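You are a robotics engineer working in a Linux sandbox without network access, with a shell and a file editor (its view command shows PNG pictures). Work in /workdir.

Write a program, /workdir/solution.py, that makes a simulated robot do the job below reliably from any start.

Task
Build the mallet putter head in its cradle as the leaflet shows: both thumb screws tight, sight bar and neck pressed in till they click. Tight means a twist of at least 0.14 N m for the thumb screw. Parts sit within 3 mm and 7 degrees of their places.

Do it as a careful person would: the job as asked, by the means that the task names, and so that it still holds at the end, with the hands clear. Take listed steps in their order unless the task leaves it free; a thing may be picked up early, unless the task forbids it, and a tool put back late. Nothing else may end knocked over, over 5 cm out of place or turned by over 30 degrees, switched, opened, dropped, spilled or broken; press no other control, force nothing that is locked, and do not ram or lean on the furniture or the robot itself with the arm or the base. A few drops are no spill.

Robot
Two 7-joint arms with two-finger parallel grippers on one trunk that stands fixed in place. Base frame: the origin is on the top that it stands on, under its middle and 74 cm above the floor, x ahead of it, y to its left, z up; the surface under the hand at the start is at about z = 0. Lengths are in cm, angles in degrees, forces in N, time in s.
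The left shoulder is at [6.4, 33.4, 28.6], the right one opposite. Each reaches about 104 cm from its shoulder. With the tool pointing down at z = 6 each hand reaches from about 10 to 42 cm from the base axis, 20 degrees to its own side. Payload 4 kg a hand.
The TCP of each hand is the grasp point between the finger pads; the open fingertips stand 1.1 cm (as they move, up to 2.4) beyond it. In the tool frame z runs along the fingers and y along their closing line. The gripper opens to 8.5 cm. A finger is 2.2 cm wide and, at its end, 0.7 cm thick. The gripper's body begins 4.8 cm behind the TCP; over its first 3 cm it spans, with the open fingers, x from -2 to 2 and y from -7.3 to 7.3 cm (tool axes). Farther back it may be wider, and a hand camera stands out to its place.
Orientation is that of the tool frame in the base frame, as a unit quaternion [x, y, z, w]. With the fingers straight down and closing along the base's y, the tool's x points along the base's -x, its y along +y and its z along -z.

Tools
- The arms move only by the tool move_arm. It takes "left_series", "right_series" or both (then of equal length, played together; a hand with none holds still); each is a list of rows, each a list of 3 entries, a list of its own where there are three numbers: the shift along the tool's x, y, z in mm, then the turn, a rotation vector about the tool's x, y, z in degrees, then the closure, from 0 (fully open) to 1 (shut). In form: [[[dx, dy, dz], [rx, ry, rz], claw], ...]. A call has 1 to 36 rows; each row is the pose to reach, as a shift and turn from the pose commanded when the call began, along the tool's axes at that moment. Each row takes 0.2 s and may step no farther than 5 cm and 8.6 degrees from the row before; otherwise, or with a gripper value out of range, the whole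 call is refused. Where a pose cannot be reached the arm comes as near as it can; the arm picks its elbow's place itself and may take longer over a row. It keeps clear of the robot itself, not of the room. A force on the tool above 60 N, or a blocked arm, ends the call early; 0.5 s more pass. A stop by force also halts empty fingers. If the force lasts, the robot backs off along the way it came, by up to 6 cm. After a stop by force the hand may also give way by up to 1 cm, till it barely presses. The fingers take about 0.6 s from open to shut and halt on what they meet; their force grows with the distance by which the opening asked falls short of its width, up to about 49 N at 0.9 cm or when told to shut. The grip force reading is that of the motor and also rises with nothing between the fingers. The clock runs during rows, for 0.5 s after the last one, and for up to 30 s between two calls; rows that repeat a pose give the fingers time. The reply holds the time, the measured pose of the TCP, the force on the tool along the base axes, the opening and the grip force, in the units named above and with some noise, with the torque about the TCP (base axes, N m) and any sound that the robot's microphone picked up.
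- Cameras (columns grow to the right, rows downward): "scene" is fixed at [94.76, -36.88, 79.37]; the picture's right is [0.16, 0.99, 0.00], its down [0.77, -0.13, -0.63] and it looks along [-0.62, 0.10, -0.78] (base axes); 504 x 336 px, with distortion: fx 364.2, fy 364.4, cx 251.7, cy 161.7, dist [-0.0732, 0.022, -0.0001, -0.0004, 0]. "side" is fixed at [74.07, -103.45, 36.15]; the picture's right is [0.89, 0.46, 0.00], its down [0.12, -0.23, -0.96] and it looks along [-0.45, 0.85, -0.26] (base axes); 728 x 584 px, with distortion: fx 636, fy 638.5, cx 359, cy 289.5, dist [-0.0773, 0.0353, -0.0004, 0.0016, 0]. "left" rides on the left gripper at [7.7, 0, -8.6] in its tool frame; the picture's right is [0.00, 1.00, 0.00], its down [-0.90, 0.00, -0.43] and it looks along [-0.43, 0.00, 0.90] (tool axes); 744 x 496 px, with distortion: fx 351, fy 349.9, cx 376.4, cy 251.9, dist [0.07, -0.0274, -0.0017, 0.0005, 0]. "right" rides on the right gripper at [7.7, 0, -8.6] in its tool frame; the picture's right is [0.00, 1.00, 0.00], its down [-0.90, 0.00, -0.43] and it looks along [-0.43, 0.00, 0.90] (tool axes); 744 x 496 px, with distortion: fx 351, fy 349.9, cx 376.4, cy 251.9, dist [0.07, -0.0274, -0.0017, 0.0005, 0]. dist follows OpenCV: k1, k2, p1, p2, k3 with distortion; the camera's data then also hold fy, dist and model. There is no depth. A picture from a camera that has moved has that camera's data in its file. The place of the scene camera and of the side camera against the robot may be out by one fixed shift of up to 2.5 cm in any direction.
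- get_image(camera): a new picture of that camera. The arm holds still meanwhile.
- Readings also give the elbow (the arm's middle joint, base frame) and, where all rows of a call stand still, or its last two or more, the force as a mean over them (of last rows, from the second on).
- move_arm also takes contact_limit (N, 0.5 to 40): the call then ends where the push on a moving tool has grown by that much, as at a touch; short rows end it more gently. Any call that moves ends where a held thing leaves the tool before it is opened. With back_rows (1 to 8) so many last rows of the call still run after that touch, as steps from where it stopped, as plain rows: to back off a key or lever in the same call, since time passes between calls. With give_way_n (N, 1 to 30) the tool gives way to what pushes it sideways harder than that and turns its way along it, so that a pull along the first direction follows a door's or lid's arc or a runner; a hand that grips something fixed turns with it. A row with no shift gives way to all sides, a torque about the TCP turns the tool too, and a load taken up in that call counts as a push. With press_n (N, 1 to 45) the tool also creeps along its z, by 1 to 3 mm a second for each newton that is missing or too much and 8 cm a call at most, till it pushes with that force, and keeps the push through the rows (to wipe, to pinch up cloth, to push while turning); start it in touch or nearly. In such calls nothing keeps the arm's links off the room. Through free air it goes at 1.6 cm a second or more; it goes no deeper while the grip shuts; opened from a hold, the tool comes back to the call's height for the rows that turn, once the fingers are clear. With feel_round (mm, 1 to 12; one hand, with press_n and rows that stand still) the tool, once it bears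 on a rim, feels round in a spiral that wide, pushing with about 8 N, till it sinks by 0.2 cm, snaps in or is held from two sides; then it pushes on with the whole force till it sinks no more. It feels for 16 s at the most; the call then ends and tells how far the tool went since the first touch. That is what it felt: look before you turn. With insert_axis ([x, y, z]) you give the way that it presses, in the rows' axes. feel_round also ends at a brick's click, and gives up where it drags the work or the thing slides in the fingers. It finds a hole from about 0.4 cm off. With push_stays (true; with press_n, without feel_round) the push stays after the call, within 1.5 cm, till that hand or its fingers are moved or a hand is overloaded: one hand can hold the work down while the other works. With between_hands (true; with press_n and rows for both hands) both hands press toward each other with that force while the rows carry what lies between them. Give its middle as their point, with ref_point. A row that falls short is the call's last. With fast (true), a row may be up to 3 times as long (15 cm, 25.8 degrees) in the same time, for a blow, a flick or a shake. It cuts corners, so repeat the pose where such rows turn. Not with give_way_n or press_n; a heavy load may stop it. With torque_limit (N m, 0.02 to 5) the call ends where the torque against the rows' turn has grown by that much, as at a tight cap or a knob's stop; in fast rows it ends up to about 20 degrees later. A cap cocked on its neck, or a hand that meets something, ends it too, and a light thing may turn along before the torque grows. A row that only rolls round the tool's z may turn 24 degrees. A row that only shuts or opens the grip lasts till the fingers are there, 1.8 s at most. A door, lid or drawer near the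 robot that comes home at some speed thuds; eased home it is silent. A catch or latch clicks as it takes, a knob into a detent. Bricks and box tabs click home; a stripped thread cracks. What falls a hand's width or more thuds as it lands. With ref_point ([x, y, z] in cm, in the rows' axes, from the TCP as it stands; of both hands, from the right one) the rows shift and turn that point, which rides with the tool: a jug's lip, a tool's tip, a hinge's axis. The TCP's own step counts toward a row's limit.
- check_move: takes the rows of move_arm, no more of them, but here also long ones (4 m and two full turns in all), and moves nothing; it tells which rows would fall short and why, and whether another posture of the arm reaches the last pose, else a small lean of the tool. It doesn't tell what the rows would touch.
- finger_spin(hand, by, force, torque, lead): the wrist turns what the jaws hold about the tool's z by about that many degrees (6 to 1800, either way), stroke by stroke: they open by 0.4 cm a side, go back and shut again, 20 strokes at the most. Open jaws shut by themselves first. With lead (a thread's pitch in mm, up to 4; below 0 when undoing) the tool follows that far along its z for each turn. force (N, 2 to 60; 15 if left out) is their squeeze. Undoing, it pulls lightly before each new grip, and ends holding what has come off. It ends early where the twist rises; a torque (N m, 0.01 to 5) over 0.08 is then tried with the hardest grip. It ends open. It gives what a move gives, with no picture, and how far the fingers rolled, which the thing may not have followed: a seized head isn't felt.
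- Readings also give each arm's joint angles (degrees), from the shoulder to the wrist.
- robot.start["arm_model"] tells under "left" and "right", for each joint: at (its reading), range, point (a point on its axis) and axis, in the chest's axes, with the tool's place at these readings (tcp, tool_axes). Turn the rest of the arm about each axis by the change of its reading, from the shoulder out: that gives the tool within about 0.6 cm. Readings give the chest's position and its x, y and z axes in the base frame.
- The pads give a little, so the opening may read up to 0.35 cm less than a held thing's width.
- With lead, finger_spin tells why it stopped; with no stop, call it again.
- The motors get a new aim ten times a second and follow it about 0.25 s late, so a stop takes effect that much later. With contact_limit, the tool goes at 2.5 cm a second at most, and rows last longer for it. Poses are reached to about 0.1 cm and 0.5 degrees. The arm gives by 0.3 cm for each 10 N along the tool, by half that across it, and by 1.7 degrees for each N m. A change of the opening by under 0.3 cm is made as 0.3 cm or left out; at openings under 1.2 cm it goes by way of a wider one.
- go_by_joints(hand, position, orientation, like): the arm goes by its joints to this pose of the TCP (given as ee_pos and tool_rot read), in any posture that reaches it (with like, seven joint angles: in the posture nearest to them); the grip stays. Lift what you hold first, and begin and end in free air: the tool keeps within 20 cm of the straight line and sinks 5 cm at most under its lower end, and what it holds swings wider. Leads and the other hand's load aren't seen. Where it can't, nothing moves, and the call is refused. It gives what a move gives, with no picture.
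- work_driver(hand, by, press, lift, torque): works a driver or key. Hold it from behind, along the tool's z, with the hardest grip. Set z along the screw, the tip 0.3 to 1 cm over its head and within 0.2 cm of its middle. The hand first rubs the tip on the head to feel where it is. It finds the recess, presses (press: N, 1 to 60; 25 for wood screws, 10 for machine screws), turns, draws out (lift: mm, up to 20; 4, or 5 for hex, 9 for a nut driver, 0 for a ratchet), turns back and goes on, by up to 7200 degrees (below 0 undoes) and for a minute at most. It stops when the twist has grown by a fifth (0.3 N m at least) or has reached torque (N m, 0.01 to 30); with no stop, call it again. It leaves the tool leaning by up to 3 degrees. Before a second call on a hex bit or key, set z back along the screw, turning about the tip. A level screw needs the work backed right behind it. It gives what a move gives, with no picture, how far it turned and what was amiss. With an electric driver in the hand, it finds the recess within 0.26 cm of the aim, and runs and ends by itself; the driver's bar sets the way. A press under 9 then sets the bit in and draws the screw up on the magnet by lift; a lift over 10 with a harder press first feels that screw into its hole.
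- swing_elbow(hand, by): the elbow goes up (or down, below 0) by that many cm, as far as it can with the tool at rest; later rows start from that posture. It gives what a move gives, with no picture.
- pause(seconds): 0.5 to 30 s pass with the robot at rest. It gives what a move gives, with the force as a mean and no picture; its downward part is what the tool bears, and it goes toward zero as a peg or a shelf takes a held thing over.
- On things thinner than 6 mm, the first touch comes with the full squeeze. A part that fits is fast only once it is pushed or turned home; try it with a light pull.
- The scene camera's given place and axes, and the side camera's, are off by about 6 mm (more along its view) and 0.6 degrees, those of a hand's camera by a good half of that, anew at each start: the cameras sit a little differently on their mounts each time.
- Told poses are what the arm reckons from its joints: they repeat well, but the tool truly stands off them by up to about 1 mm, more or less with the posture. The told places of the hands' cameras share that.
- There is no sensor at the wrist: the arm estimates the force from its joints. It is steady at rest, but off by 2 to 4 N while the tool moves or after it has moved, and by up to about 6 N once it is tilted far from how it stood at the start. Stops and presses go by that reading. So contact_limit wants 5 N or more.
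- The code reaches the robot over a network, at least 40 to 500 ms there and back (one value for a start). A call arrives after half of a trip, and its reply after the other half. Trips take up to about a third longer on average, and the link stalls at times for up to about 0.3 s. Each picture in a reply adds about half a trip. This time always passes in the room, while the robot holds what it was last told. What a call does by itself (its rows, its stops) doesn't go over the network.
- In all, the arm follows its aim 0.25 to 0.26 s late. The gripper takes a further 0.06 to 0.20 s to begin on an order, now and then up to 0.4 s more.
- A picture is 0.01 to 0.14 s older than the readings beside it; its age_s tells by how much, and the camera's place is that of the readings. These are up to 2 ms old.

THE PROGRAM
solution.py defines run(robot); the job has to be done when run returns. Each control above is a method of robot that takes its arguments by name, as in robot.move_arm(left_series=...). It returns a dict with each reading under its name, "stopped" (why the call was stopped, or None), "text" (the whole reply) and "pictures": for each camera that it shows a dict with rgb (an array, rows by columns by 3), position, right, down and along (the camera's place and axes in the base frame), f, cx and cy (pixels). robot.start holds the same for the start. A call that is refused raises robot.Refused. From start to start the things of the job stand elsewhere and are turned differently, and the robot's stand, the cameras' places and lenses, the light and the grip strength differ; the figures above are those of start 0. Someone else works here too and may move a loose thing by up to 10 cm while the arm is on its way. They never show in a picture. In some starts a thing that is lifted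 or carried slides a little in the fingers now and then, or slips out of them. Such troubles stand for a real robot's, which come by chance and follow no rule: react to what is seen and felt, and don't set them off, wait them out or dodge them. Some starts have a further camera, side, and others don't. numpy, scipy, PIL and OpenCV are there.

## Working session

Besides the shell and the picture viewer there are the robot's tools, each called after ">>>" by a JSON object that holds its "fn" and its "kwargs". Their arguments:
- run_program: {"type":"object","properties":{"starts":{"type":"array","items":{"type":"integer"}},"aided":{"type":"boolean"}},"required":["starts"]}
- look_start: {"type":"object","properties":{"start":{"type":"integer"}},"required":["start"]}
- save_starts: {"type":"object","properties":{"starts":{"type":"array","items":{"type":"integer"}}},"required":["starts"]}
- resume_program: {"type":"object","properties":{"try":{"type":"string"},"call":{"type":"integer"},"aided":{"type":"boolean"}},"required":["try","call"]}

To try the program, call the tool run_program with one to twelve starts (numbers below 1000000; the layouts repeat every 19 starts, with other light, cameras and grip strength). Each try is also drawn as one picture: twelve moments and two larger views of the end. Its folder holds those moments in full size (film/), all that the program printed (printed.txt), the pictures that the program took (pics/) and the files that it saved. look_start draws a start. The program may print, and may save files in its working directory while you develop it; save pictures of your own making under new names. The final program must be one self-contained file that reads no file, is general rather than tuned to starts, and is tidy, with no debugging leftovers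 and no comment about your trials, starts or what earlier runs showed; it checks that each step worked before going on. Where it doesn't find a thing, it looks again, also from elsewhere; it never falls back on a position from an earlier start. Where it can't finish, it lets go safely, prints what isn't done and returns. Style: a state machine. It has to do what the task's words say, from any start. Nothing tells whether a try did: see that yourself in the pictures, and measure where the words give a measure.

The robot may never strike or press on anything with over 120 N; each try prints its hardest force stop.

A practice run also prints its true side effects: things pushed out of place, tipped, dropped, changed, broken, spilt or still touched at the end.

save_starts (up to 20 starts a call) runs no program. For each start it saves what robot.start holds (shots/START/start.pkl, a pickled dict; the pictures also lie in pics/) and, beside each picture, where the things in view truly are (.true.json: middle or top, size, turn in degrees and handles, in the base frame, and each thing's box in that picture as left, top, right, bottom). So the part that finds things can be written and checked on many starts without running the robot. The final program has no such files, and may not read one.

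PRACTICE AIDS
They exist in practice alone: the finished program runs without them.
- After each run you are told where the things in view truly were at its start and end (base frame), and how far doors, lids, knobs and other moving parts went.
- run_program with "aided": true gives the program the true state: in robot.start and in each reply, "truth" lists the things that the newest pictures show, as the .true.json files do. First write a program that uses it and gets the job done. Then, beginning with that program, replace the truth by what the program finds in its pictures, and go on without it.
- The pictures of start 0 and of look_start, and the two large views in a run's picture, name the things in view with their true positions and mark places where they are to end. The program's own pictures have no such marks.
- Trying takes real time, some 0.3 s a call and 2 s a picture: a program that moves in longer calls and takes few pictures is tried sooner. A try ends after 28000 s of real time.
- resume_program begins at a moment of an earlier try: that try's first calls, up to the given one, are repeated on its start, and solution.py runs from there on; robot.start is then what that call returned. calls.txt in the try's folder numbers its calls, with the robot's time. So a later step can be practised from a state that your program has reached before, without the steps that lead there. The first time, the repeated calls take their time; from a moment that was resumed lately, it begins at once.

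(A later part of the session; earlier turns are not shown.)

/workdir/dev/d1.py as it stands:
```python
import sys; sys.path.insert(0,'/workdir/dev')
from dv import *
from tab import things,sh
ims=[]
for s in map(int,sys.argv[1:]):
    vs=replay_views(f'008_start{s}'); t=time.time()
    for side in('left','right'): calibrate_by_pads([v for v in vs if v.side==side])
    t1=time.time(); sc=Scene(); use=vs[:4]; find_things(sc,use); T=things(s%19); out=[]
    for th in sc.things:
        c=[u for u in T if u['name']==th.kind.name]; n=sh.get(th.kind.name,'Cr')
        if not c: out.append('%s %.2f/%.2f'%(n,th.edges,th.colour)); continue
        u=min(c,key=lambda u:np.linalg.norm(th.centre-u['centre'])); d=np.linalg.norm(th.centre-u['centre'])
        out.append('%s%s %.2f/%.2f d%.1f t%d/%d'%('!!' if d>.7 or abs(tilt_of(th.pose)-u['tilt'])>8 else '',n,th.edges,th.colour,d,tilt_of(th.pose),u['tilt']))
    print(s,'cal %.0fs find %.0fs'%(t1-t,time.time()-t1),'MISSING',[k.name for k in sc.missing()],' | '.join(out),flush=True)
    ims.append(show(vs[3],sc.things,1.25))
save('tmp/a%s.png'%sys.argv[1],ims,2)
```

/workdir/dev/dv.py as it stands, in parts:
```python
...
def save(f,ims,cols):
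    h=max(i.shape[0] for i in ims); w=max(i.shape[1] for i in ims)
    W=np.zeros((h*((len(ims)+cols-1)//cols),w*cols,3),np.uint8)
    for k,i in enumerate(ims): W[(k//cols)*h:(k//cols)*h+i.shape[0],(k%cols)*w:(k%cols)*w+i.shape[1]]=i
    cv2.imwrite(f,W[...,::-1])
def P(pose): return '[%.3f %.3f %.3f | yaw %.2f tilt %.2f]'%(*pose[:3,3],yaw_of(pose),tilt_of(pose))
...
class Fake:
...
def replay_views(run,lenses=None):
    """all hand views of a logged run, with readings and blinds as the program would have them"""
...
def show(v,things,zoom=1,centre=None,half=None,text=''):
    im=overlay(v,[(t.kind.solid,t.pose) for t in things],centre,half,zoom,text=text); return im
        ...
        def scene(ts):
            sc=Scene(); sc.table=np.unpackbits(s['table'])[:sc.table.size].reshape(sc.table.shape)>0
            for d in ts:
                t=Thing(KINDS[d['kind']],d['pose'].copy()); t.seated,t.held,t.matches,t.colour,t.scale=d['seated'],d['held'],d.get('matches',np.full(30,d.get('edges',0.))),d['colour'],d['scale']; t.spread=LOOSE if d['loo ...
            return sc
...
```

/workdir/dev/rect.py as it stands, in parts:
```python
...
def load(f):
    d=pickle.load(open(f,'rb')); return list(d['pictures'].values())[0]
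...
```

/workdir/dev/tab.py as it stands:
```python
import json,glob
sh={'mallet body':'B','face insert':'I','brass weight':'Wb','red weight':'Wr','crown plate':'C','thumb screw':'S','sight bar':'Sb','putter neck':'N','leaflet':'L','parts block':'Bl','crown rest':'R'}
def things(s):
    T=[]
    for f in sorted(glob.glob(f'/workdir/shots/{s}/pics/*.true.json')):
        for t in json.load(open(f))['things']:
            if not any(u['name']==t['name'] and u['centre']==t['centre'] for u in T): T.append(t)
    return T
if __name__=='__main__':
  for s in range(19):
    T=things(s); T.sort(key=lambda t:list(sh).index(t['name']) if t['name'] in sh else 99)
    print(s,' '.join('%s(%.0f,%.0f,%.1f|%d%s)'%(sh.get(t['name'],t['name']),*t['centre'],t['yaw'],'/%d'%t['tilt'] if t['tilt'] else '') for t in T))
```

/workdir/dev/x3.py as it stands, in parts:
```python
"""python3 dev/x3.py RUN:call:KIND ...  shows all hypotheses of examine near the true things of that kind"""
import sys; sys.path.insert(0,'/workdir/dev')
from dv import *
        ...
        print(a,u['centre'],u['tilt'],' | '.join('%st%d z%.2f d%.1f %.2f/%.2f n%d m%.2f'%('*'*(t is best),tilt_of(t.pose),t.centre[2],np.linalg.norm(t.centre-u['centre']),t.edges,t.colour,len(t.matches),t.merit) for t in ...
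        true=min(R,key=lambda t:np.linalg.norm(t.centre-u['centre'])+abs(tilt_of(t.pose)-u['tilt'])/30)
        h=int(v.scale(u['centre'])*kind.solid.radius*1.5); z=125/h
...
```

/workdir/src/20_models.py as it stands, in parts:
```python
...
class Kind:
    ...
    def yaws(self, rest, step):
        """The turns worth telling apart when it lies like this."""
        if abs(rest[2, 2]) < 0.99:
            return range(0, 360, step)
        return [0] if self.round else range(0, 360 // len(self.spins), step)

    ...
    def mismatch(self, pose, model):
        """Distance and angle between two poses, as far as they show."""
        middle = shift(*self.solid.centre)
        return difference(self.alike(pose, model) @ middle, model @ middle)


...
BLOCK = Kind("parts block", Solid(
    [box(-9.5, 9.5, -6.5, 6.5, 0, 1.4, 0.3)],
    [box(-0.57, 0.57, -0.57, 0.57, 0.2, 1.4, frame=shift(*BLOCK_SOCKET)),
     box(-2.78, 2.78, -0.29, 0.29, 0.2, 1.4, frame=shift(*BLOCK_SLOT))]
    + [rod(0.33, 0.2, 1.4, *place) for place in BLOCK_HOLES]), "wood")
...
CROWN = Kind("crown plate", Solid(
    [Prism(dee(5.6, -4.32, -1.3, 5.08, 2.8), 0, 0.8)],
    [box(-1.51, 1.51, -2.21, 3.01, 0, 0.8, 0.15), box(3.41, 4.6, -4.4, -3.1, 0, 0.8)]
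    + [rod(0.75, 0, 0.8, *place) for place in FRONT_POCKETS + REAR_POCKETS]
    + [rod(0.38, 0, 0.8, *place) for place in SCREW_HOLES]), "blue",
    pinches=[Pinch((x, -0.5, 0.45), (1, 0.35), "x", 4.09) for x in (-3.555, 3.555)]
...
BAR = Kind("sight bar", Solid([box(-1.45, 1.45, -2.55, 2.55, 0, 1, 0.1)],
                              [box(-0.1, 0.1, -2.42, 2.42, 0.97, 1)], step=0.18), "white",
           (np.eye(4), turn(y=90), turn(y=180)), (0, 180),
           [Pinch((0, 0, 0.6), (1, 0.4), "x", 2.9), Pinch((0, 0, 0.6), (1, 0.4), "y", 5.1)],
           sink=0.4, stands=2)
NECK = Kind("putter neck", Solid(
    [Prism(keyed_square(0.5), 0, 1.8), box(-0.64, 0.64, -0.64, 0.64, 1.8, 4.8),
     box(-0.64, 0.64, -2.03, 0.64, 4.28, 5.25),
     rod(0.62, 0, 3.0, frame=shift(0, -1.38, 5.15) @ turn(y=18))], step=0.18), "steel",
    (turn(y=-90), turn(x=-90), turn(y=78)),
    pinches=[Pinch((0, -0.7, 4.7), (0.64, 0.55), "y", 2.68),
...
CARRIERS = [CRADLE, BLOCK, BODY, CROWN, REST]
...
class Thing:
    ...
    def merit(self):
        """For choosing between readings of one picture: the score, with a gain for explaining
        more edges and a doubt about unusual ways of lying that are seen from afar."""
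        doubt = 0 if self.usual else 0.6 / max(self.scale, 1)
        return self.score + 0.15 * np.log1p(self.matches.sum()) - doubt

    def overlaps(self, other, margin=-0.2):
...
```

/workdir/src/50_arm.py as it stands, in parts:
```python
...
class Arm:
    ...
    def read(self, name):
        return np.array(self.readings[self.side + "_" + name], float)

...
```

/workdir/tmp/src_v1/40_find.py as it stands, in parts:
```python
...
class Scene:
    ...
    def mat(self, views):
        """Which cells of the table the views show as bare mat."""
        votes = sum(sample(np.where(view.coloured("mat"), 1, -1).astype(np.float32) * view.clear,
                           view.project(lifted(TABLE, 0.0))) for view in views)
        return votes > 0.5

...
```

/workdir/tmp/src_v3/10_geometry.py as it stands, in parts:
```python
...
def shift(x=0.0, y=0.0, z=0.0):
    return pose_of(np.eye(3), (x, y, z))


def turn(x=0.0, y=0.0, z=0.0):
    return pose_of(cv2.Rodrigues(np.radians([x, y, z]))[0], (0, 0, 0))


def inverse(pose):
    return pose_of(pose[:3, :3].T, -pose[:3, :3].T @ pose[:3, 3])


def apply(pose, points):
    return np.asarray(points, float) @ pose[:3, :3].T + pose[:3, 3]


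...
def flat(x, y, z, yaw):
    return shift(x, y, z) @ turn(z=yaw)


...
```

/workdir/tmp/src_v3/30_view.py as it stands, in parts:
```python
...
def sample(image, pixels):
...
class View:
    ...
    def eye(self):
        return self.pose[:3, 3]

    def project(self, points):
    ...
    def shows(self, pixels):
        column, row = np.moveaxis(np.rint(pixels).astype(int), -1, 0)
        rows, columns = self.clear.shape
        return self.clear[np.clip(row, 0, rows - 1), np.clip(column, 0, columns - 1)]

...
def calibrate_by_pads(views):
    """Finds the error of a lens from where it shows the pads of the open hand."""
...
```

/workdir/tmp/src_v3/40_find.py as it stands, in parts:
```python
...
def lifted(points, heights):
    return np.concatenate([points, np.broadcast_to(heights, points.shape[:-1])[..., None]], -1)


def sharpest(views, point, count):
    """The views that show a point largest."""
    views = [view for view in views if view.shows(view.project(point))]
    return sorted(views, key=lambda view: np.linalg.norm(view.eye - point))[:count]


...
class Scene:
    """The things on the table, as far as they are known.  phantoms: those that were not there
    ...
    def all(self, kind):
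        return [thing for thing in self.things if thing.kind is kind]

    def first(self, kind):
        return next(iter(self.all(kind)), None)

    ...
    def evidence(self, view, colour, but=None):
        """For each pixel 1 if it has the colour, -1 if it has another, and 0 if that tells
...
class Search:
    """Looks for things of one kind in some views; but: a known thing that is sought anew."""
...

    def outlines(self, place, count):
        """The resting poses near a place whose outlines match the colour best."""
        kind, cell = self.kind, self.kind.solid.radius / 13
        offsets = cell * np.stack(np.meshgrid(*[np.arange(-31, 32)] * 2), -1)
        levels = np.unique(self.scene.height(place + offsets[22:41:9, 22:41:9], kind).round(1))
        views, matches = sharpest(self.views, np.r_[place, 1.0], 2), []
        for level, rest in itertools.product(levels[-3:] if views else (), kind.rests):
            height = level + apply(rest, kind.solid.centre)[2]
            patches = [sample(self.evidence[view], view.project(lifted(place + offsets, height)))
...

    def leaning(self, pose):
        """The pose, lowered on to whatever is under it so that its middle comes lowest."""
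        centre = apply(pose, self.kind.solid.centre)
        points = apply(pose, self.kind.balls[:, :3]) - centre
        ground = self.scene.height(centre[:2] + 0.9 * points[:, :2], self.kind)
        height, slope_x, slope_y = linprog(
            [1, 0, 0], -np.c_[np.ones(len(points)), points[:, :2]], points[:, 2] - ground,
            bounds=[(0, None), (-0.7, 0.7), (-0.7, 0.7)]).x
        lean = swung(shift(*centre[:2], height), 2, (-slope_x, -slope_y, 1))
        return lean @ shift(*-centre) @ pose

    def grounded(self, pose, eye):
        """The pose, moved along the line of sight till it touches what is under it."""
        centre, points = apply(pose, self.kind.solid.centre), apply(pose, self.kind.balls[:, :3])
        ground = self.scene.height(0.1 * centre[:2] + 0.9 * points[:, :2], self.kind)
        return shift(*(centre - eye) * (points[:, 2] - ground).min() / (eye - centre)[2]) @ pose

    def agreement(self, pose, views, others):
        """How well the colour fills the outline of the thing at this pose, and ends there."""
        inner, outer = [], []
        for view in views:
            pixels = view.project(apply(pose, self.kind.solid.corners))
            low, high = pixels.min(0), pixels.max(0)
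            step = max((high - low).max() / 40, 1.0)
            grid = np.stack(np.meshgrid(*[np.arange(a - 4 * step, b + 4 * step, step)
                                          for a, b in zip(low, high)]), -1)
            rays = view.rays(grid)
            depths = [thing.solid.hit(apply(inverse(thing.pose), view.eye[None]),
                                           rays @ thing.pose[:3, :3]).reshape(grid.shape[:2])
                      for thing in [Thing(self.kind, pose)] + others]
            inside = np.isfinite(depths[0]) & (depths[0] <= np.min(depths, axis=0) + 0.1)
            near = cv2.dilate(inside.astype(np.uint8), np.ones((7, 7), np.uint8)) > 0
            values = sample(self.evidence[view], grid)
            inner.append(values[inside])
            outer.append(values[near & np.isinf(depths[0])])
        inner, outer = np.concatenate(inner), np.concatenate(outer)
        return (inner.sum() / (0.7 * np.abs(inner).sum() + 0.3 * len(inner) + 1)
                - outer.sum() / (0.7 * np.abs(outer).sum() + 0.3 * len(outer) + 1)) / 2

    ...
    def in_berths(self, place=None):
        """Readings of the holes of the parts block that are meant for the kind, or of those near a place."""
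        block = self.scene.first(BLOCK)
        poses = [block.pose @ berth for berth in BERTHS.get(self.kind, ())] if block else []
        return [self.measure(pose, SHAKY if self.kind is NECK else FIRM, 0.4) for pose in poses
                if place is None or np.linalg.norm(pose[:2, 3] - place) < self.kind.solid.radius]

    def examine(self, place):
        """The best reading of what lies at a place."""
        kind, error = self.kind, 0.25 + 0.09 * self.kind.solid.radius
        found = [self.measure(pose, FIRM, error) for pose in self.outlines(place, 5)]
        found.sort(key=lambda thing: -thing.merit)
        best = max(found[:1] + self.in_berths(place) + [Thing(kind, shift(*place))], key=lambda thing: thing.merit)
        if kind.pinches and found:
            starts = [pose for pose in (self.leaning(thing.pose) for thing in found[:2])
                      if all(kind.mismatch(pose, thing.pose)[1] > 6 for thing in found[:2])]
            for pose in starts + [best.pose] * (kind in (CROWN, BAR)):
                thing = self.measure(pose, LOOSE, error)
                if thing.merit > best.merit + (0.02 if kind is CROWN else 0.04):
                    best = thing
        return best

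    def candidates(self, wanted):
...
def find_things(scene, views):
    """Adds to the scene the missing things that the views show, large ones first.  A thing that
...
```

View /workdir/tmp/x.png

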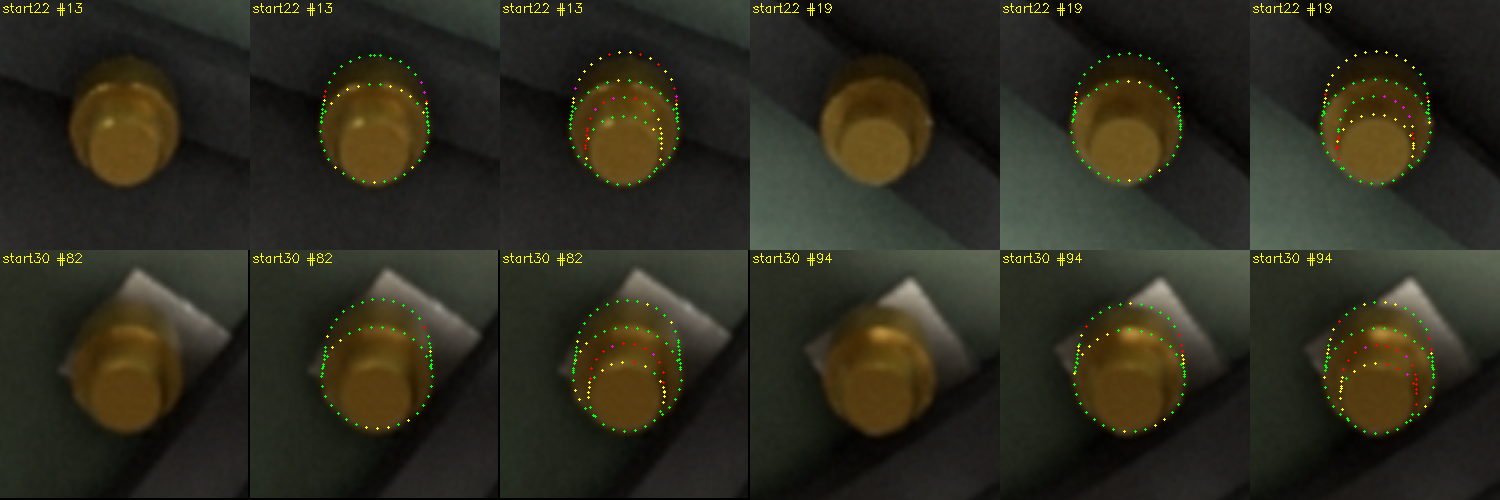

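```bash
cd /workdir && python3 - <<'E'
def sub(f,a,b):
    s=open(f).read(); assert s.count(a)==1,(f,a,s.count(a)); open(f,'w').write(s.replace(a,b))
f='src/40_find.py'
s=open(f).read()
i=s.index('    def outlines(self, place, count):'); j=s.index('    def leaning(self')
s=s[:i]+'''    def outline_match(self, pose, views, patches, place, cell):
        """How well the outline of the thing, shifted to its best place, matches the patches of
        colour that the views show round the place; and the pose so shifted."""
        height, total = apply(pose, self.kind.solid.centre)[2], 0
        for view, patch in zip(views, patches):
            inside = np.zeros((45, 45), np.uint8)
            for prism in self.kind.solid.add:
                rays = apply(pose, prism.corners) - view.eye
                shadow = view.eye + rays * (height - view.eye[2]) / rays[:, 2:]
                outline = np.rint(16 * ((shadow[:, :2] - place) / cell + 22)).astype(np.int32)
                cv2.fillConvexPoly(inside, cv2.convexHull(outline), 1, shift=4)
            ring = cv2.dilate(inside, np.ones((5, 5), np.uint8)) - inside
            template = (inside / inside.sum() - ring / ring.sum()).astype(np.float32)
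            total = total + cv2.matchTemplate(patch, template, cv2.TM_CCORR) / len(views) / 2
        _, score, _, best = cv2.minMaxLoc(total)
        return score, shift(*cell * (np.array(best) - 9)) @ pose

    def outlines(self, place, count):
        """The resting poses near a place whose outlines match the colour best; each way of lying
        gets its turn before a second guess at another."""
        kind, cell = self.kind, self.kind.solid.radius / 13
        offsets = cell * np.stack(np.meshgrid(*[np.arange(-31, 32)] * 2), -1)
        levels = np.unique(self.scene.height(place + offsets[22:41:9, 22:41:9], kind).round(1))
        views, ranked = sharpest(self.views, np.r_[place, 1.0], 2), []
        for level, rest in itertools.product(levels[-3:] if views else (), kind.rests):
            points = lifted(place + offsets, level + apply(rest, kind.solid.centre)[2])
            patches = [sample(self.evidence[view], view.project(points)) for view in views]
            matches = [self.outline_match(flat(*place, level, yaw) @ rest, views, patches, place, cell)
                       for yaw in kind.yaws(rest, 12)]
            chosen = []
            for score, pose in sorted(matches, key=lambda match: -match[0]):
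                if score > 0.3 and len(chosen) < 4 and all(kind.mismatch(pose, other)[1] > 25 for other in chosen):
                    ranked.append((score - 0.06 * len(chosen), pose))
                    chosen.append(pose)
        ranked.sort(key=lambda match: -match[0])
        return [pose for score, pose in ranked[:count] if score > ranked[0][0] - 0.3]

'''+s[j:]
open(f,'w').write(s)
sub(f,'self.outlines(place, 5)','self.outlines(place, 4 if kind in CARRIERS else 9)')
sub('src/20_models.py','''        """For choosing between readings of one picture: the score, with a gain for explaining
        more edges and a doubt about unusual ways of lying that are seen from afar."""
        doubt = 0 if self.usual else 0.6 / max(self.scale, 1)
        return self.score + 0.15 * np.log1p(self.matches.sum()) - doubt
''','''        """For choosing between readings of one picture: how many edges it explains, how well edges
        and colour agree, and a doubt about unusual ways of lying that are seen from afar."""
        doubt = 0 if self.usual else 0.6 / max(self.scale, 1)
        return np.log(np.maximum([len(self.matches), self.edges, self.colour], 0.05)) @ (0.35, 0.45, 0.25) - doubt
''')
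E
export OMP_NUM_THREADS=1 OPENBLAS_NUM_THREADS=1; time (python3 dev/h1.py tmp/h_a.pk 010_start22 011_start27 008_start{19,20,21,22,23} & python3 dev/h1.py tmp/h_b.pk 010_start30 011_start23 010_start23 008_start{24,26,27,30,31}; wait); python3 dev/h2.py | sed 's/np.float64//g' | cut -c1-3000 | grep -v "^\[" ; python3 dev/h2.py | sed 's/np.float64//g' | sed -n '/----/,$p' | sed -n 2p
```

```text
279
372
651 with right hypothesis 620
{('sight bar', 28, 'start22'): 2, ('thumb screw', 57, 'start22'): 1, ('thumb screw', 0, 'start22'): 1, ('face insert', 0, 'start27'): 1, ('thumb screw', 0, 'start27'): 3, ('thumb screw', 180, 'start27'): 3, ('red weight', 90, 'start27'): 3, ('putter neck', 90, 'start27'): 1, ('crown plate', 10, 'start27'): 1, ('mallet body', 0, 'start19'): 1, ('thumb screw', 0, 'start20'): 1, ('mallet body', 0, 'start20'): 1, ('sight bar', 0, 'start21'): 1, ('thumb screw', 0, 'start30'): 3, ('mallet body', 0, 'start23'): 1, ('putter neck', 90, 'start23'): 1, ('thumb screw', 0, 'start23'): 3, ('crown plate', 7, 'start24'): 1, ('brass weight', 0, 'start24'): 1, ('brass weight', 0, 'start30'): 1}
old (41, 21)
((21, 13), 0.2, 0.35, 0.45, 0.6, 0)
((22, 13), 0.2, 0.35, 0.45, 0.3, 0)
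((22, 13), 0.2, 0.45, 0.6, 0.3, 0.03)
((22, 13), 0.2, 0.45, 0.6, 0.6, 0)
((22, 13), 0.35, 0.45, 0.6, 0.3, 0)
((23, 13), 0.2, 0.45, 0.6, 0.3, 0)
((23, 13), 0.35, 0.45, 0.6, 0.3, 0.03)
((23, 13), 0.35, 0.45, 0.6, 0.6, 0)
((27, 14), 0.35, 0, 0.03, 0)
((27, 14), 0.35, 0, 0.06, 0)
((27, 14), 0.35, 0.3, 0.03, 0)
((27, 14), 0.35, 0.6, 0, 0)
((30, 13), 0.25, 0, 0.06, 0)
((30, 13), 0.25, 0.3, 0.03, 0)
----
(23, 14)
start22 19 sight ba 28 s15 t89 d0.2 0.58/0.88 | start22 39 thumb sc 57 - | start22 150 thumb sc 0 s13 t57 d1.2 0.19/0.49 | start22 268 sight ba 28 s17 t84 d0.6 0.63/0.87 | start27 14 face ins 0 - | start27 14 thumb sc 0 - | start27 62 thumb sc 0 s14 t90 d1.3 0.22/0.50 | start27 131 thumb sc 180 s15 t179 d1.3 0.51/0.59 | start27 136 thumb sc 0 s22 t179 d0.8 0.61/0.49 | start27 188 red weig 90 - | start27 222 thumb sc 180 s12 t0 d0.3 0.45/0.55 | start27 269 red weig 90 - | start27 323 red weig 90 - | start27 349 putter n 90 s0 t90 d0.8 0.00/0.00 | start27 360 crown pl 10 s12 t1 d1.7 0.29/0.58 | start27 387 thumb sc 180 s15 t179 d0.8 0.49/0.50 | start19 10 mallet b 0 s0 t0 d0.8 0.00/0.00 | start20 10 thumb sc 0 s7 t57 d0.5 0.48/0.54 | start20 12 mallet b 0 s8 t0 d0.9 0.35/0.86 | start21 10 sight ba 0 s8 t93 d1.4 0.48/0.42 | start30 56 thumb sc 0 - | start30 120 thumb sc 0 - | start30 163 thumb sc 0 - | start23 14 mallet b 0 s10 t0 d1.9 0.37/0.70 | start23 17 putter n 90 - | start23 207 thumb sc 0 s12 t57 d0.3 0.54/0.35 | start23 12 thumb sc 0 s10 t179 d1.1 0.52/0.41 | start23 57 thumb sc 0 s14 t89 d0.7 0.36/0.53 | start24 crown pl 7 s6 t0 d1.5 0.53/0.59 | start24 12 brass we 0 - | start30 brass we 0 s11 t99 d0.4 0.43/0.52 | 
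[('start22 295', 'putter ne', 90, 90, (0.6), 20), ('start27 14', 'red weigh', 90, 0, (0.2), 12), ('start27 243', 'red weigh', 90, 0, (0.2), 19), ('start27 327', 'red weigh', 90, 101, (0.2), 23), ('start21 10', 'putter ne', 90, 90, (0.7), 8), ('start21 12', 'putter ne', 90, 90, (1.8), 9), ('start22 12', 'brass wei', 0, 0, (0.9), 9), ('start22 12', 'thumb scr', 0, 57, (0.5), 9), ('start30 82', 'brass wei', 0, 0, (0.4), 18), ('start30 94', 'brass wei', 0, 0, (0.5), 18), ('start30 94', 'sight bar', 0, 179, (0.1), 22), ('start23 107', 'brass wei', 0, 18, (0.7), 22), ('start23 119', 'brass wei', 0, 0, (0.8), 21), ('start23 127', 'brass wei', 0, 19, (0.7), 22), ('start23 131', 'brass wei', 0, 18, (0.7), 22), ('start23 135', 'brass wei', 0, 18, (0.7), 22), ('start23 147', 'brass wei', 0, 18, (0.7), 22), ('start23 151', 'brass wei', 0, 19, (0.7), 22), ('start23 155', 'brass wei', 0, 0, (0.8), 21), ('start24 10', 'thumb scr', 180, 65, (0.4), 8), ('start26 12', 'putter ne', 90, 78, (1.1), 8), ('start27', 'brass wei', 90, 0, (0.4), 8), ('start31 12', 'mallet bo', 0, 0, (1.3), 8)]
real	1m49.043s
user	3m14.605s
sys	0m2.483s
```

```bash
cd /workdir && sed -i 's/^        true=min(R,/        R=R or [best]; true=min(R,/' dev/x3.py && python3 dev/x3.py 010_start22:268:BAR 010_start22:19:BAR 011_start27:243:RED 010_start30:94:BAR 010_start22:295:NECK 010_start23:131:BRASS 011_start27:131:SCREW | cut -c1-520
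```

```text
010_start22:268:BAR [27.0, -18.7, 1.4] 28 t89 z1.45 d0.1 0.42/0.78 n227 m1.41 | t89 z1.85 d0.5 0.45/0.80 n233 m1.46 | t90 z1.45 d0.1 0.51/0.79 n132 m1.31 | t0 z0.50 d1.2 0.31/0.78 n240 m1.33 | t179 z0.50 d1.2 0.33/0.74 n130 m1.09 | t0 z0.90 d0.7 0.31/0.80 n241 m1.34 | t179 z0.90 d0.5 0.52/0.71 n99 m1.19 | t90 z1.85 d0.5 0.45/0.81 n138 m1.28 | t89 z3.05 d1.9 0.45/0.80 n232 m1.46 | t75 z2.55 d1.4 0.44/0.77 n236 m1.44 | *t84 z1.91 d0.6 0.63/0.87 n247 m1.65 | t86 z2.67 d1.4 0.55/0.85 n238 m1.58
010_start22:19:BAR [27.0, -18.7, 1.4] 28 *t89 z1.45 d0.2 0.58/0.87 n225 m1.58 | t89 z1.95 d0.6 0.55/0.89 n229 m1.56 | t90 z1.45 d0.2 0.63/0.86 n104 m1.34 | t0 z1.00 d0.4 0.28/0.82 n205 m1.24 | t179 z1.00 d0.4 0.52/0.83 n81 m1.16 | t0 z0.50 d1.1 0.35/0.77 n209 m1.33 | t179 z0.50 d1.0 0.59/0.83 n75 m1.19 | t89 z3.05 d1.9 0.49/0.80 n245 m1.51 | t90 z1.95 d0.6 0.56/0.89 n110 m1.32 | t86 z1.89 d0.6 0.54/0.82 n227 m1.54 | t86 z1.92 d0.6 0.55/0.82 n229 m1.55 | t89 z1.90 d0.6 0.55/0.87 n224 m1.55
011_start27:243:RED [22.4, -13.8, 0.9] 90 *t90 z0.90 d0.1 0.76/0.89 n74 m1.32 | t89 z0.90 d0.2 0.34/0.72 n63 m0.85 | t89 z0.90 d0.2 0.33/0.68 n87 m0.94 | t179 z1.07 d0.7 0.38/0.59 n48 m0.76 | t0 z1.07 d0.4 0.39/0.65 n84 m1.01 | t92 z0.78 d0.2 0.76/0.88 n60 m1.25
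011_start27:243:RED [21.3, -8.6, 0.9] 90 t0 z1.07 d0.2 0.55/0.94 n92 m1.30 | t90 z0.90 d0.2 0.60/0.88 n73 m1.21 | t179 z1.07 d0.6 0.51/0.80 n70 m1.10 | t90 z0.90 d0.4 0.35/0.77 n92 m1.02 | t90 z0.90 d0.3 0.28/0.67 n93 m0.88 | *t94 z0.79 d0.2 0.81/0.93 n72 m1.35
010_start30:94:BAR [28.1, -39.0, 0.5] 0 t0 z0.50 d0.1 0.64/0.50 n107 m1.26 | t179 z0.50 d0.1 0.91/0.50 n58 m1.18 | t89 z1.45 d1.0 0.14/0.21 n109 m0.33 | t89 z1.45 d1.0 0.77/0.37 n32 m0.82 | *t1 z0.55 d0.1 0.94/0.50 n118 m1.47
010_start22:295:NECK [9.3, -15.2, 1.1] 90 *t90 z1.08 d0.6 0.26/0.65 n127 m0.99 | t89 z1.34 d0.3 0.23/0.52 n129 m0.85 | t77 z0.91 d0.6 0.16/0.36 n134 m0.59 | t90 z1.08 d0.7 0.12/0.56 n141 m0.65 | t89 z1.33 d0.3 0.15/0.45 n176 m0.73
010_start23:131:BRASS [31.6, -19.1, 2.3] 0 t0 z4.37 d2.1 0.67/0.72 n66 m1.20 | t179 z3.58 d1.3 0.66/0.81 n39 m1.01 | t179 z3.68 d1.4 0.69/0.83 n39 m1.04 | t0 z3.68 d1.4 0.60/0.62 n67 m1.12 | t0 z3.58 d1.3 0.52/0.58 n67 m1.04 | t179 z4.38 d2.1 0.65/0.89 n39 m1.03 | t90 z3.50 d1.2 0.35/0.68 n60 m0.83 | t90 z3.40 d1.1 0.37/0.67 n60 m0.85 | t90 z4.20 d1.9 0.38/0.68 n60 m0.87 | *t18 z3.78 d1.5 0.58/0.91 n97 m1.33 | t17 z3.80 d1.5 0.60/0.93 n97 m1.35
010_start23:131:BRASS [31.9, -19.3, 4.5] 0 t0 z4.37 d0.2 0.66/0.73 n66 m1.20 | t179 z3.58 d0.9 0.65/0.81 n39 m1.01 | t179 z3.68 d0.8 0.67/0.83 n39 m1.03 | t179 z4.37 d0.1 0.63/0.89 n39 m1.02 | t0 z3.68 d0.8 0.67/0.63 n67 m1.17 | t0 z3.58 d0.9 0.65/0.62 n67 m1.16 | t89 z3.40 d1.1 0.36/0.65 n77 m0.93 | t90 z3.50 d1.0 0.36/0.66 n77 m0.93 | t90 z4.20 d0.4 0.30/0.73 n60 m0.79 | *t18 z3.78 d0.7 0.58/0.91 n98 m1.33 | t18 z3.80 d0.7 0.61/0.92 n97 m1.36
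011_start27:131:SCREW [32.3, 1.8, 1.0] 180 t57 z0.80 d0.4 0.22/0.60 n69 m0.63 | t89 z0.99 d0.2 0.34/0.59 n62 m0.79 | t0 z1.02 d0.2 0.40/0.59 n52 m0.84 | *t179 z1.03 d1.3 0.51/0.59 n52 m0.91 | t57 z0.81 d0.9 0.32/0.60 n30 m0.52 | t89 z0.99 d0.7 0.23/0.65 n47 m0.55 | t57 z0.80 d0.5 0.29/0.55 n55 m0.66 | t90 z0.99 d0.5 0.22/0.61 n76 m0.68 | t57 z0.80 d0.3 0.35/0.62 n75 m0.88 | t59 z0.72 d0.3 0.33/0.62 n76 m0.86
011_start27:131:SCREW [9.0, -25.9, 1.0] 0 t57 z0.80 d0.6 0.30/0.75 n88 m0.92 | t89 z0.99 d0.6 0.22/0.60 n86 m0.71 | *t0 z1.02 d0.1 0.83/0.56 n69 m1.25 | t90 z0.99 d0.6 0.21/0.62 n86 m0.69 | t57 z0.80 d1.0 0.56/0.48 n68 m0.99 | t57 z0.80 d1.1 0.23/0.60 n88 m0.74 | t89 z0.99 d0.8 0.19/0.47 n88 m0.60 | t0 z1.02 d0.1 0.85/0.57 n68 m1.27 | t55 z0.76 d1.1 0.60/0.48 n60 m0.99
```

View /workdir/tmp/x.png

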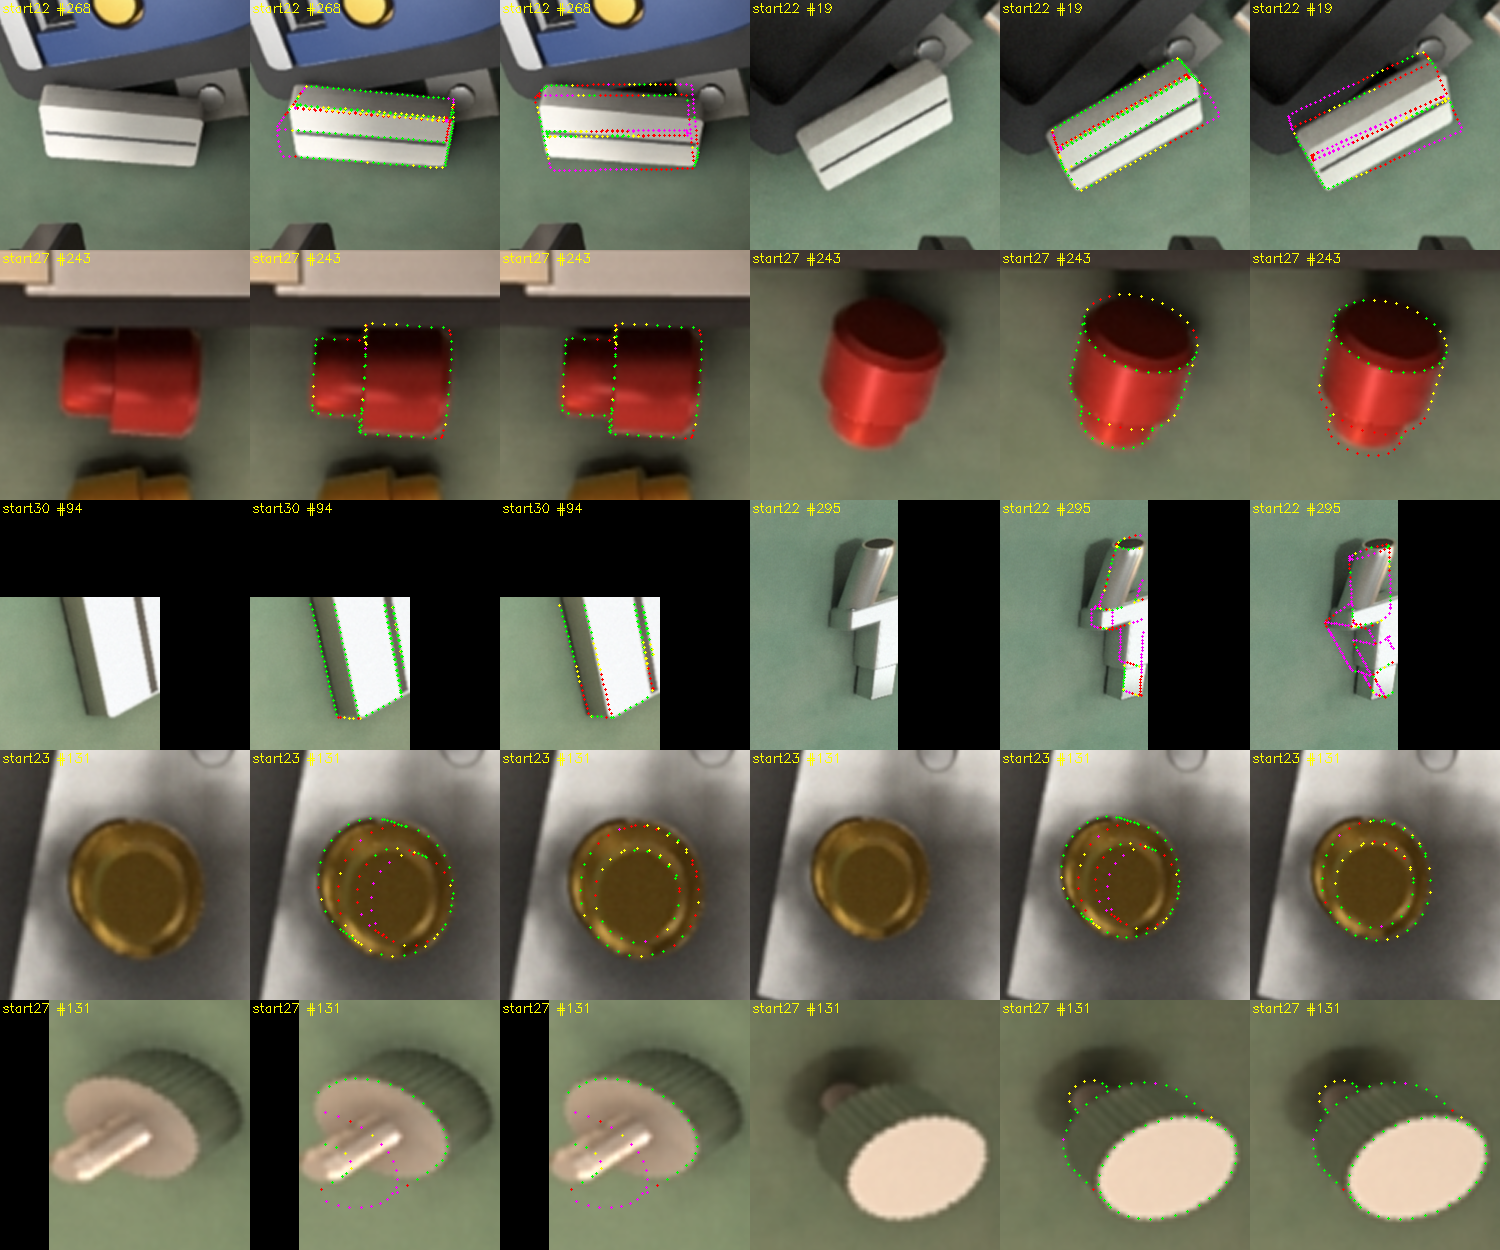

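```bash
cd /workdir && python3 - <<'E'
import sys; sys.path.insert(0,'dev')
from tab import things,sh
for l in range(19):
    print(l,' '.join('%s:t%d,z%.1f'%(sh[u['name']],u['tilt'],u['centre'][2]) for u in things(l) if u['name'] in sh and (u['tilt'] not in (0,90) or u['name'] in('sight bar','putter neck') and u['centre'][2]>.7 or 'weight' in u['name'] and abs(u['centre'][2]-1)>.2 or u['name']=='face insert' and abs(u['centre'][2]-1.3)>.1)))
E
```

```text
0 Wb:t0,z1.9 Wb:t0,z2.7 C:t8,z1.2 N:t90,z1.1
1 Wb:t90,z1.7 Wr:t0,z2.7 N:t90,z1.1
2 C:t6,z1.0 Sb:t0,z2.1 N:t90,z1.1
3 Wb:t0,z2.7 S:t57,z0.8 Sb:t28,z1.4 N:t90,z1.1
4 C:t5,z1.1 N:t90,z1.1
5 C:t7,z1.2 S:t180,z1.0 N:t3,z4.3
6 Wb:t0,z1.9 N:t90,z1.1
7 Wb:t0,z2.7 Wb:t0,z2.7 Wr:t0,z1.9 C:t9,z1.1 N:t90,z1.1
8 C:t10,z1.2 S:t180,z1.0 N:t90,z1.1
9 Wb:t0,z1.9 Wr:t0,z1.9 C:t7,z1.0 Sb:t0,z1.9 N:t90,z1.1
10 Wb:t0,z2.7 N:t90,z1.1
11 Wb:t0,z1.9 N:t90,z1.1
12 Wb:t90,z1.7 C:t5,z1.0 Sb:t0,z2.1 N:t90,z1.1
13 Wb:t0,z2.7 Wr:t0,z1.9 Wr:t0,z1.9 C:t6,z0.9 N:t90,z1.1
14 Wb:t0,z1.9 C:t8,z1.2 Sb:t11,z1.0 N:t90,z1.1
15 Wb:t0,z1.9 Wr:t0,z1.9 Sb:t0,z2.1 N:t90,z1.1
16 Wb:t0,z1.9 Sb:t0,z2.1 N:t90,z1.1
17 C:t5,z1.0 N:t90,z1.1
18 Wr:t0,z1.9 N:t90,z1.1
```

```bash
cd /workdir && python3 - <<'E'
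def sub(f,a,b):
    s=open(f).read(); assert s.count(a)==1,(f,a,s.count(a)); open(f,'w').write(s.replace(a,b))
f='src/40_find.py'
sub(f,'''        """How well the outline of the thing, shifted to its best place, matches the patches of
        colour that the views show round the place; and the pose so shifted."""
        height, total = apply(pose, self.kind.solid.centre)[2], 0
        for view, patch in zip(views, patches):
            inside = np.zeros((45, 45), np.uint8)
            for prism in self.kind.solid.add:
                rays = apply(pose, prism.corners) - view.eye
                shadow = view.eye + rays * (height - view.eye[2]) / rays[:, 2:]
                outline = np.rint(16 * ((shadow[:, :2] - place) / cell + 22)).astype(np.int32)
                cv2.fillConvexPoly(inside, cv2.convexHull(outline), 1, shift=4)
            ring = cv2.dilate(inside, np.ones((5, 5), np.uint8)) - inside
            template = (inside / inside.sum() - ring / ring.sum()).astype(np.float32)
''','''        """How well the outline of the thing, shifted to its best place, matches the patches of
        colour that the views show round the place; and the pose so shifted.  Its sides count for
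        little, as they may mirror the mat."""
        height, total = apply(pose, self.kind.solid.centre)[2], 0
        for view, patch in zip(views, patches):
            whole, top = np.zeros((2, 45, 45), np.uint8)
            for prism in self.kind.solid.add:
                rays = apply(pose, prism.corners) - view.eye
                shadow = view.eye + rays * (height - view.eye[2]) / rays[:, 2:]
                outline = np.rint(16 * ((shadow[:, :2] - place) / cell + 22)).astype(np.int32)
                cv2.fillConvexPoly(whole, cv2.convexHull(outline), 1, shift=4)
                cv2.fillConvexPoly(top, cv2.convexHull(outline[rays[:, 2] >= np.median(rays[:, 2])]), 1, shift=4)
            inside, ring = top + 0.2 * whole, cv2.dilate(whole, np.ones((5, 5), np.uint8)) - whole
            template = (inside / inside.sum() - ring / ring.sum()).astype(np.float32)
''')
sub(f,'''        if kind.pinches and found:
            starts = [pose for pose in (self.leaning(thing.pose) for thing in found[:2])
                      if all(kind.mismatch(pose, thing.pose)[1] > 6 for thing in found[:2])]
            for pose in starts + [best.pose] * (kind in (CROWN, BAR)):
''','''        if kind.pinches and found:
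            usual = [thing for thing in found if thing.usual][:1]
            starts = [pose for thing in dict.fromkeys(found[:2] + usual) for pose in [self.leaning(thing.pose)]
                      if kind.mismatch(pose, thing.pose)[1] > 6]
            if kind is BAR and best.edges < 0.75:
                starts += [self.tipped(thing, lean) for thing in usual
                           for lean in ((0, 25), (0, -25), (15, 0), (-15, 0))]
            for pose in starts + [best.pose] * (kind in (CROWN, BAR)):
''')
sub(f,'''    def agreement(self, pose''','''    def tipped(self, thing, lean):
        """The thing's pose if it shows in the same place, but leans by these angles."""
        middle = shift(*thing.solid.centre)
        eye = min((view.eye for view in self.views), key=lambda eye: np.linalg.norm(eye - thing.centre))
        return self.grounded(thing.pose @ middle @ turn(*lean) @ inverse(middle), eye)

    def agreement(self, pose''')
E
cat > dev/h3.py <<'E'
import pickle,numpy as np
D=pickle.load(open('tmp/h_a.pk','rb'))+pickle.load(open('tmp/h_b.pk','rb'))
ok=lambda h,t:h['d']<(.4 if h['scale']>12 else .7) and abs(h['tilt']-t)<10
f=lambda h:.25*np.log(max(h['c'],.05))+.35*np.log(h['n'])+.45*np.log(max(h['e'],.05))-(0 if h['usual'] else .6/max(h['scale'],1))-.04*h['loose']
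o=[[],[]]
for tag,k,t,H in D:
    b=max(H,key=f) if H else None
    if b and not ok(b,t) and not(k=='brass weight' and tag.startswith('010_start23')): o[any(ok(h,t) for h in H)].append('%s %s t%d>%d s%d d%.1f %.2f/%.2f'%(tag[9:],k.split()[k.split()[1]!='weight'],t,b['tilt'],b['scale'],b['d'],b['e'],b['c']))
print('no right hyp',len(o[0]),' | '.join(o[0])); print('wrong choice',len(o[1]),' | '.join(o[1]))
E
cat > dev/h.sh <<'E'
cd /workdir; export OMP_NUM_THREADS=1 OPENBLAS_NUM_THREADS=1; (python3 dev/h1.py tmp/h_a.pk 010_start22 011_start27 008_start{19,20,21,22,23} & python3 dev/h1.py tmp/h_b.pk 010_start30 011_start23 010_start23 008_start{24,26,27,30,31}; wait); python3 dev/h3.py
E
chmod +x dev/h.sh; time dev/h.sh
```

```text
279
372
no right hyp 11 22 88 red t0>99 s12 d0.6 0.51/0.69 | 22 100 brass t0>179 s14 d0.9 0.50/0.65 | 22 100 red t0>0 s12 d0.5 0.49/0.62 | 27 14 brass t0>179 s11 d0.5 0.58/0.55 | 27 62 screw t0>179 s15 d1.1 0.29/0.21 | 27 240 plate t10>0 s7 d0.9 0.53/0.66 | 27 360 plate t10>1 s12 d1.7 0.29/0.58 | 21 10 bar t0>90 s8 d1.4 0.46/0.38 | 30 56 screw t0>57 s16 d0.6 0.36/0.32 | 30 brass t0>90 s11 d0.4 0.39/0.52 | 31 10 brass t0>90 s7 d0.2 0.51/0.59
wrong choice 16 22 102 red t0>90 s12 d0.3 0.69/0.85 | 27 14 red t90>0 s12 d0.2 0.55/0.88 | 27 327 red t90>101 s23 d0.2 0.63/0.67 | 19 red t0>90 s8 d0.2 0.59/0.77 | 19 16 insert t0>42 s9 d1.3 0.78/0.46 | 22 12 brass t0>0 s8 d0.9 0.89/0.78 | 22 12 screw t0>57 s8 d0.5 0.52/0.18 | 30 86 brass t0>0 s18 d0.5 0.68/0.67 | 30 94 brass t0>0 s18 d0.5 0.65/0.61 | 23 17 neck t90>77 s21 d0.7 0.45/0.35 | 23 103 screw t0>57 s15 d0.7 0.49/0.54 | 24 10 screw t180>0 s8 d1.0 0.74/0.73 | 24 16 insert t0>32 s9 d1.1 0.85/0.85 | 26 brass t0>0 s8 d0.9 0.80/0.76 | 27 insert t0>0 s8 d1.3 0.72/0.55 | 27 brass t90>0 s8 d0.4 0.61/0.53
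real	1m44.907s
user	3m5.149s
sys	0m2.699s
```

```bash
cd /workdir && python3 - <<'E'
def sub(f,a,b):
    s=open(f).read(); assert s.count(a)==1,(f,a,s.count(a)); open(f,'w').write(s.replace(a,b))
f='src/40_find.py'
sub(f,'''  Its sides count for
        little, as they may mirror the mat."""''','''  Grey sides count
        for little, as they may mirror the mat."""''')
sub(f,'''            inside, ring = top + 0.2 * whole, cv2.dilate(whole, np.ones((5, 5), np.uint8)) - whole
''','''            inside = top + 0.2 * whole if self.kind.colour in ("steel", "white") else whole
            ring = cv2.dilate(whole, np.ones((5, 5), np.uint8)) - whole
''')
E
dev/h.sh; export OMP_NUM_THREADS=1 OPENBLAS_NUM_THREADS=1; (python3 dev/d1.py 19 20 21 22 23 > tmp/o1.txt & python3 dev/d1.py 24 26 27 30 31 > tmp/o2.txt; wait; cat tmp/o1.txt tmp/o2.txt | python3 -c "
import sys
for l in sys.stdin:
    p=l.split(' | '); print(p[0][:p[0].index(']')+1],[x for x in p[1:] if '!!' in x or min(map(float,x.split()[1].split('/')))<.5 and 'Cr' not in x])")
```

```text
279
372
no right hyp 6 27 62 screw t0>179 s15 d1.1 0.29/0.21 | 27 360 plate t10>1 s12 d1.7 0.29/0.58 | 21 10 bar t0>90 s8 d1.4 0.46/0.38 | 30 56 screw t0>57 s16 d0.6 0.36/0.32 | 24 plate t7>0 s6 d1.5 0.53/0.59 | 30 brass t0>99 s11 d0.4 0.43/0.52
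wrong choice 14 27 14 red t90>0 s12 d0.2 0.57/0.88 | 27 243 red t90>0 s19 d0.2 0.55/0.94 | 27 327 red t90>101 s23 d0.2 0.63/0.67 | 19 16 insert t0>42 s9 d1.3 0.78/0.46 | 22 12 brass t0>0 s8 d0.9 0.89/0.78 | 22 12 screw t0>57 s8 d0.5 0.52/0.18 | 30 82 brass t0>0 s17 d0.4 0.71/0.69 | 30 94 brass t0>0 s18 d0.5 0.65/0.61 | 23 17 neck t90>77 s21 d0.7 0.45/0.35 | 23 103 screw t0>57 s15 d0.7 0.49/0.54 | 24 10 screw t180>0 s8 d1.0 0.74/0.73 | 24 16 insert t0>32 s9 d1.1 0.85/0.85 | 27 insert t0>0 s8 d1.3 0.72/0.55 | 27 brass t90>0 s8 d0.4 0.61/0.53
19 cal 1s find 6s MISSING [] ['L 0.00/0.00 d0.6 t0/0']
20 cal 1s find 4s MISSING [] ['!!L 0.00/0.00 d0.8 t0/0', 'I 0.90/0.49 d0.1 t0/0\n']
21 cal 1s find 6s MISSING [] ['L 0.00/0.00 d0.5 t0/0', 'N 0.48/0.82 d0.1 t90/90\n']
22 cal 1s find 5s MISSING [] ['L 0.00/0.00 d0.6 t0/0']
23 cal 1s find 5s MISSING [] ['L 0.00/0.00 d0.5 t0/0']
24 cal 1s find 5s MISSING [] ['L 0.00/0.00 d0.3 t0/0', '!!N 0.51/0.59 d81.5 t90/3\n']
26 cal 1s find 5s MISSING ['sight bar'] ['L 0.00/0.00 d0.2 t0/0']
27 cal 1s find 4s MISSING [] ['L 0.00/0.00 d0.7 t0/0', '!!Wb 0.60/0.53 d0.4 t0/90\n']
30 cal 1s find 9s MISSING [] ['L 0.00/0.00 d0.1 t0/0', '!!Wb 0.42/0.52 d0.4 t98/0\n']
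31 cal 1s find 5s MISSING [] ['L 0.00/0.00 d0.2 t0/0', 'Wb 0.49/0.66 d0.2 t89/90\n']
```

```bash
cd /workdir && cat > dev/x4.py <<'E'
import sys; sys.path.insert(0,'/workdir/dev')
from dv import *
from tab import things
vs=replay_views('008_start24')
for side in('left','right'): calibrate_by_pads([v for v in vs if v.side==side])
sc=Scene(); find_things(sc,vs[:4]); f=sc.first(NECK); sc.things.remove(f)
u=[u for u in things(5) if u['name']=='putter neck'][0]; print(u, P(sc.first(BLOCK).pose))
ims=[]
for use in [vs[:4]]+[[v] for v in vs if v.shows(v.project(np.array(u['centre'])))]:
    se=Search(sc,NECK,use); R=se.in_berths(); b=max(R,key=lambda t:t.merit)
    v=sharpest(use,np.array(u['centre']),1)[0]
    print(v.name,len(use),'s%.0f'%b.scale,' '.join('%.2f/%.2f'%(t.edges,t.colour) for t in R),P(b.pose))
    h=int(b.scale*6); ims+=[show(v,[],125/h,u['centre'],h),show(v,[b],125/h,u['centre'],h)]
v=sharpest(vs[:4],f.centre,1)[0]; ims+=[show(v,[],1.5,f.centre,83),show(v,[f],1.5,f.centre,83)]
save('tmp/x.png',ims,6)
E
python3 dev/x4.py
```

```text
{'name': 'putter neck', 'centre': [53.1, -33.6, 4.3], 'size': [2.2, 2.7, 8.2], 'yaw': -39.0, 'tilt': 3, 'foot_top_z': [0.1, 8.5], 'box': [-5, 137, 96, 170]} [47.293 -32.937 -0.056 | yaw -38.97 tilt 0.00]
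start24 r3 call8 4 s11 0.64/0.33 0.65/0.32 0.57/0.28 0.37/0.05 0.33/0.00 0.24/0.02 0.34/0.08 0.26/-0.00 0.31/-0.00 0.37/0.19 0.32/0.04 0.29/0.02 [53.308 -32.718 0.173 | yaw -37.85 tilt 1.92]
start24 r0 call0 1 s10 0.52/0.27 0.57/0.29 0.48/0.16 0.28/0.10 0.22/-0.03 0.25/0.05 0.33/0.10 0.32/0.10 0.31/0.09 0.31/0.06 0.35/0.02 0.37/-0.00 [53.322 -32.543 0.137 | yaw -37.15 tilt 4.48]
start24 l1 call0 1 s10 0.80/0.22 0.80/0.22 0.81/0.22 0.48/0.05 0.45/0.05 0.20/0.01 0.33/0.04 0.34/-0.01 0.29/0.01 0.49/0.15 0.37/0.02 0.32/0.08 [53.408 -32.800 0.083 | yaw -37.32 tilt 3.32]
start24 r3 call8 1 s11 0.68/0.46 0.50/0.43 0.63/0.45 0.46/0.05 0.46/0.05 0.28/0.02 0.56/0.06 0.40/-0.05 0.35/-0.13 0.40/0.27 0.37/-0.05 0.27/0.01 [53.292 -32.733 0.165 | yaw -40.06 tilt 1.53]
start24 r4 call10 1 s10 0.52/0.27 0.51/0.18 0.31/0.04 0.24/0.13 0.18/0.10 0.18/0.10 0.25/0.19 0.32/0.22 0.20/0.12 0.23/0.20 0.17/0.07 0.30/-0.02 [53.508 -32.758 0.157 | yaw -38.14 tilt 3.77]
start24 r5 call12 1 s9 0.74/0.44 0.70/0.43 0.71/0.43 0.51/0.15 0.61/0.14 0.44/0.01 0.47/0.19 0.46/0.10 0.40/0.09 0.39/0.14 0.39/0.14 0.40/0.14 [53.345 -32.696 0.173 | yaw -38.21 tilt 2.19]
```

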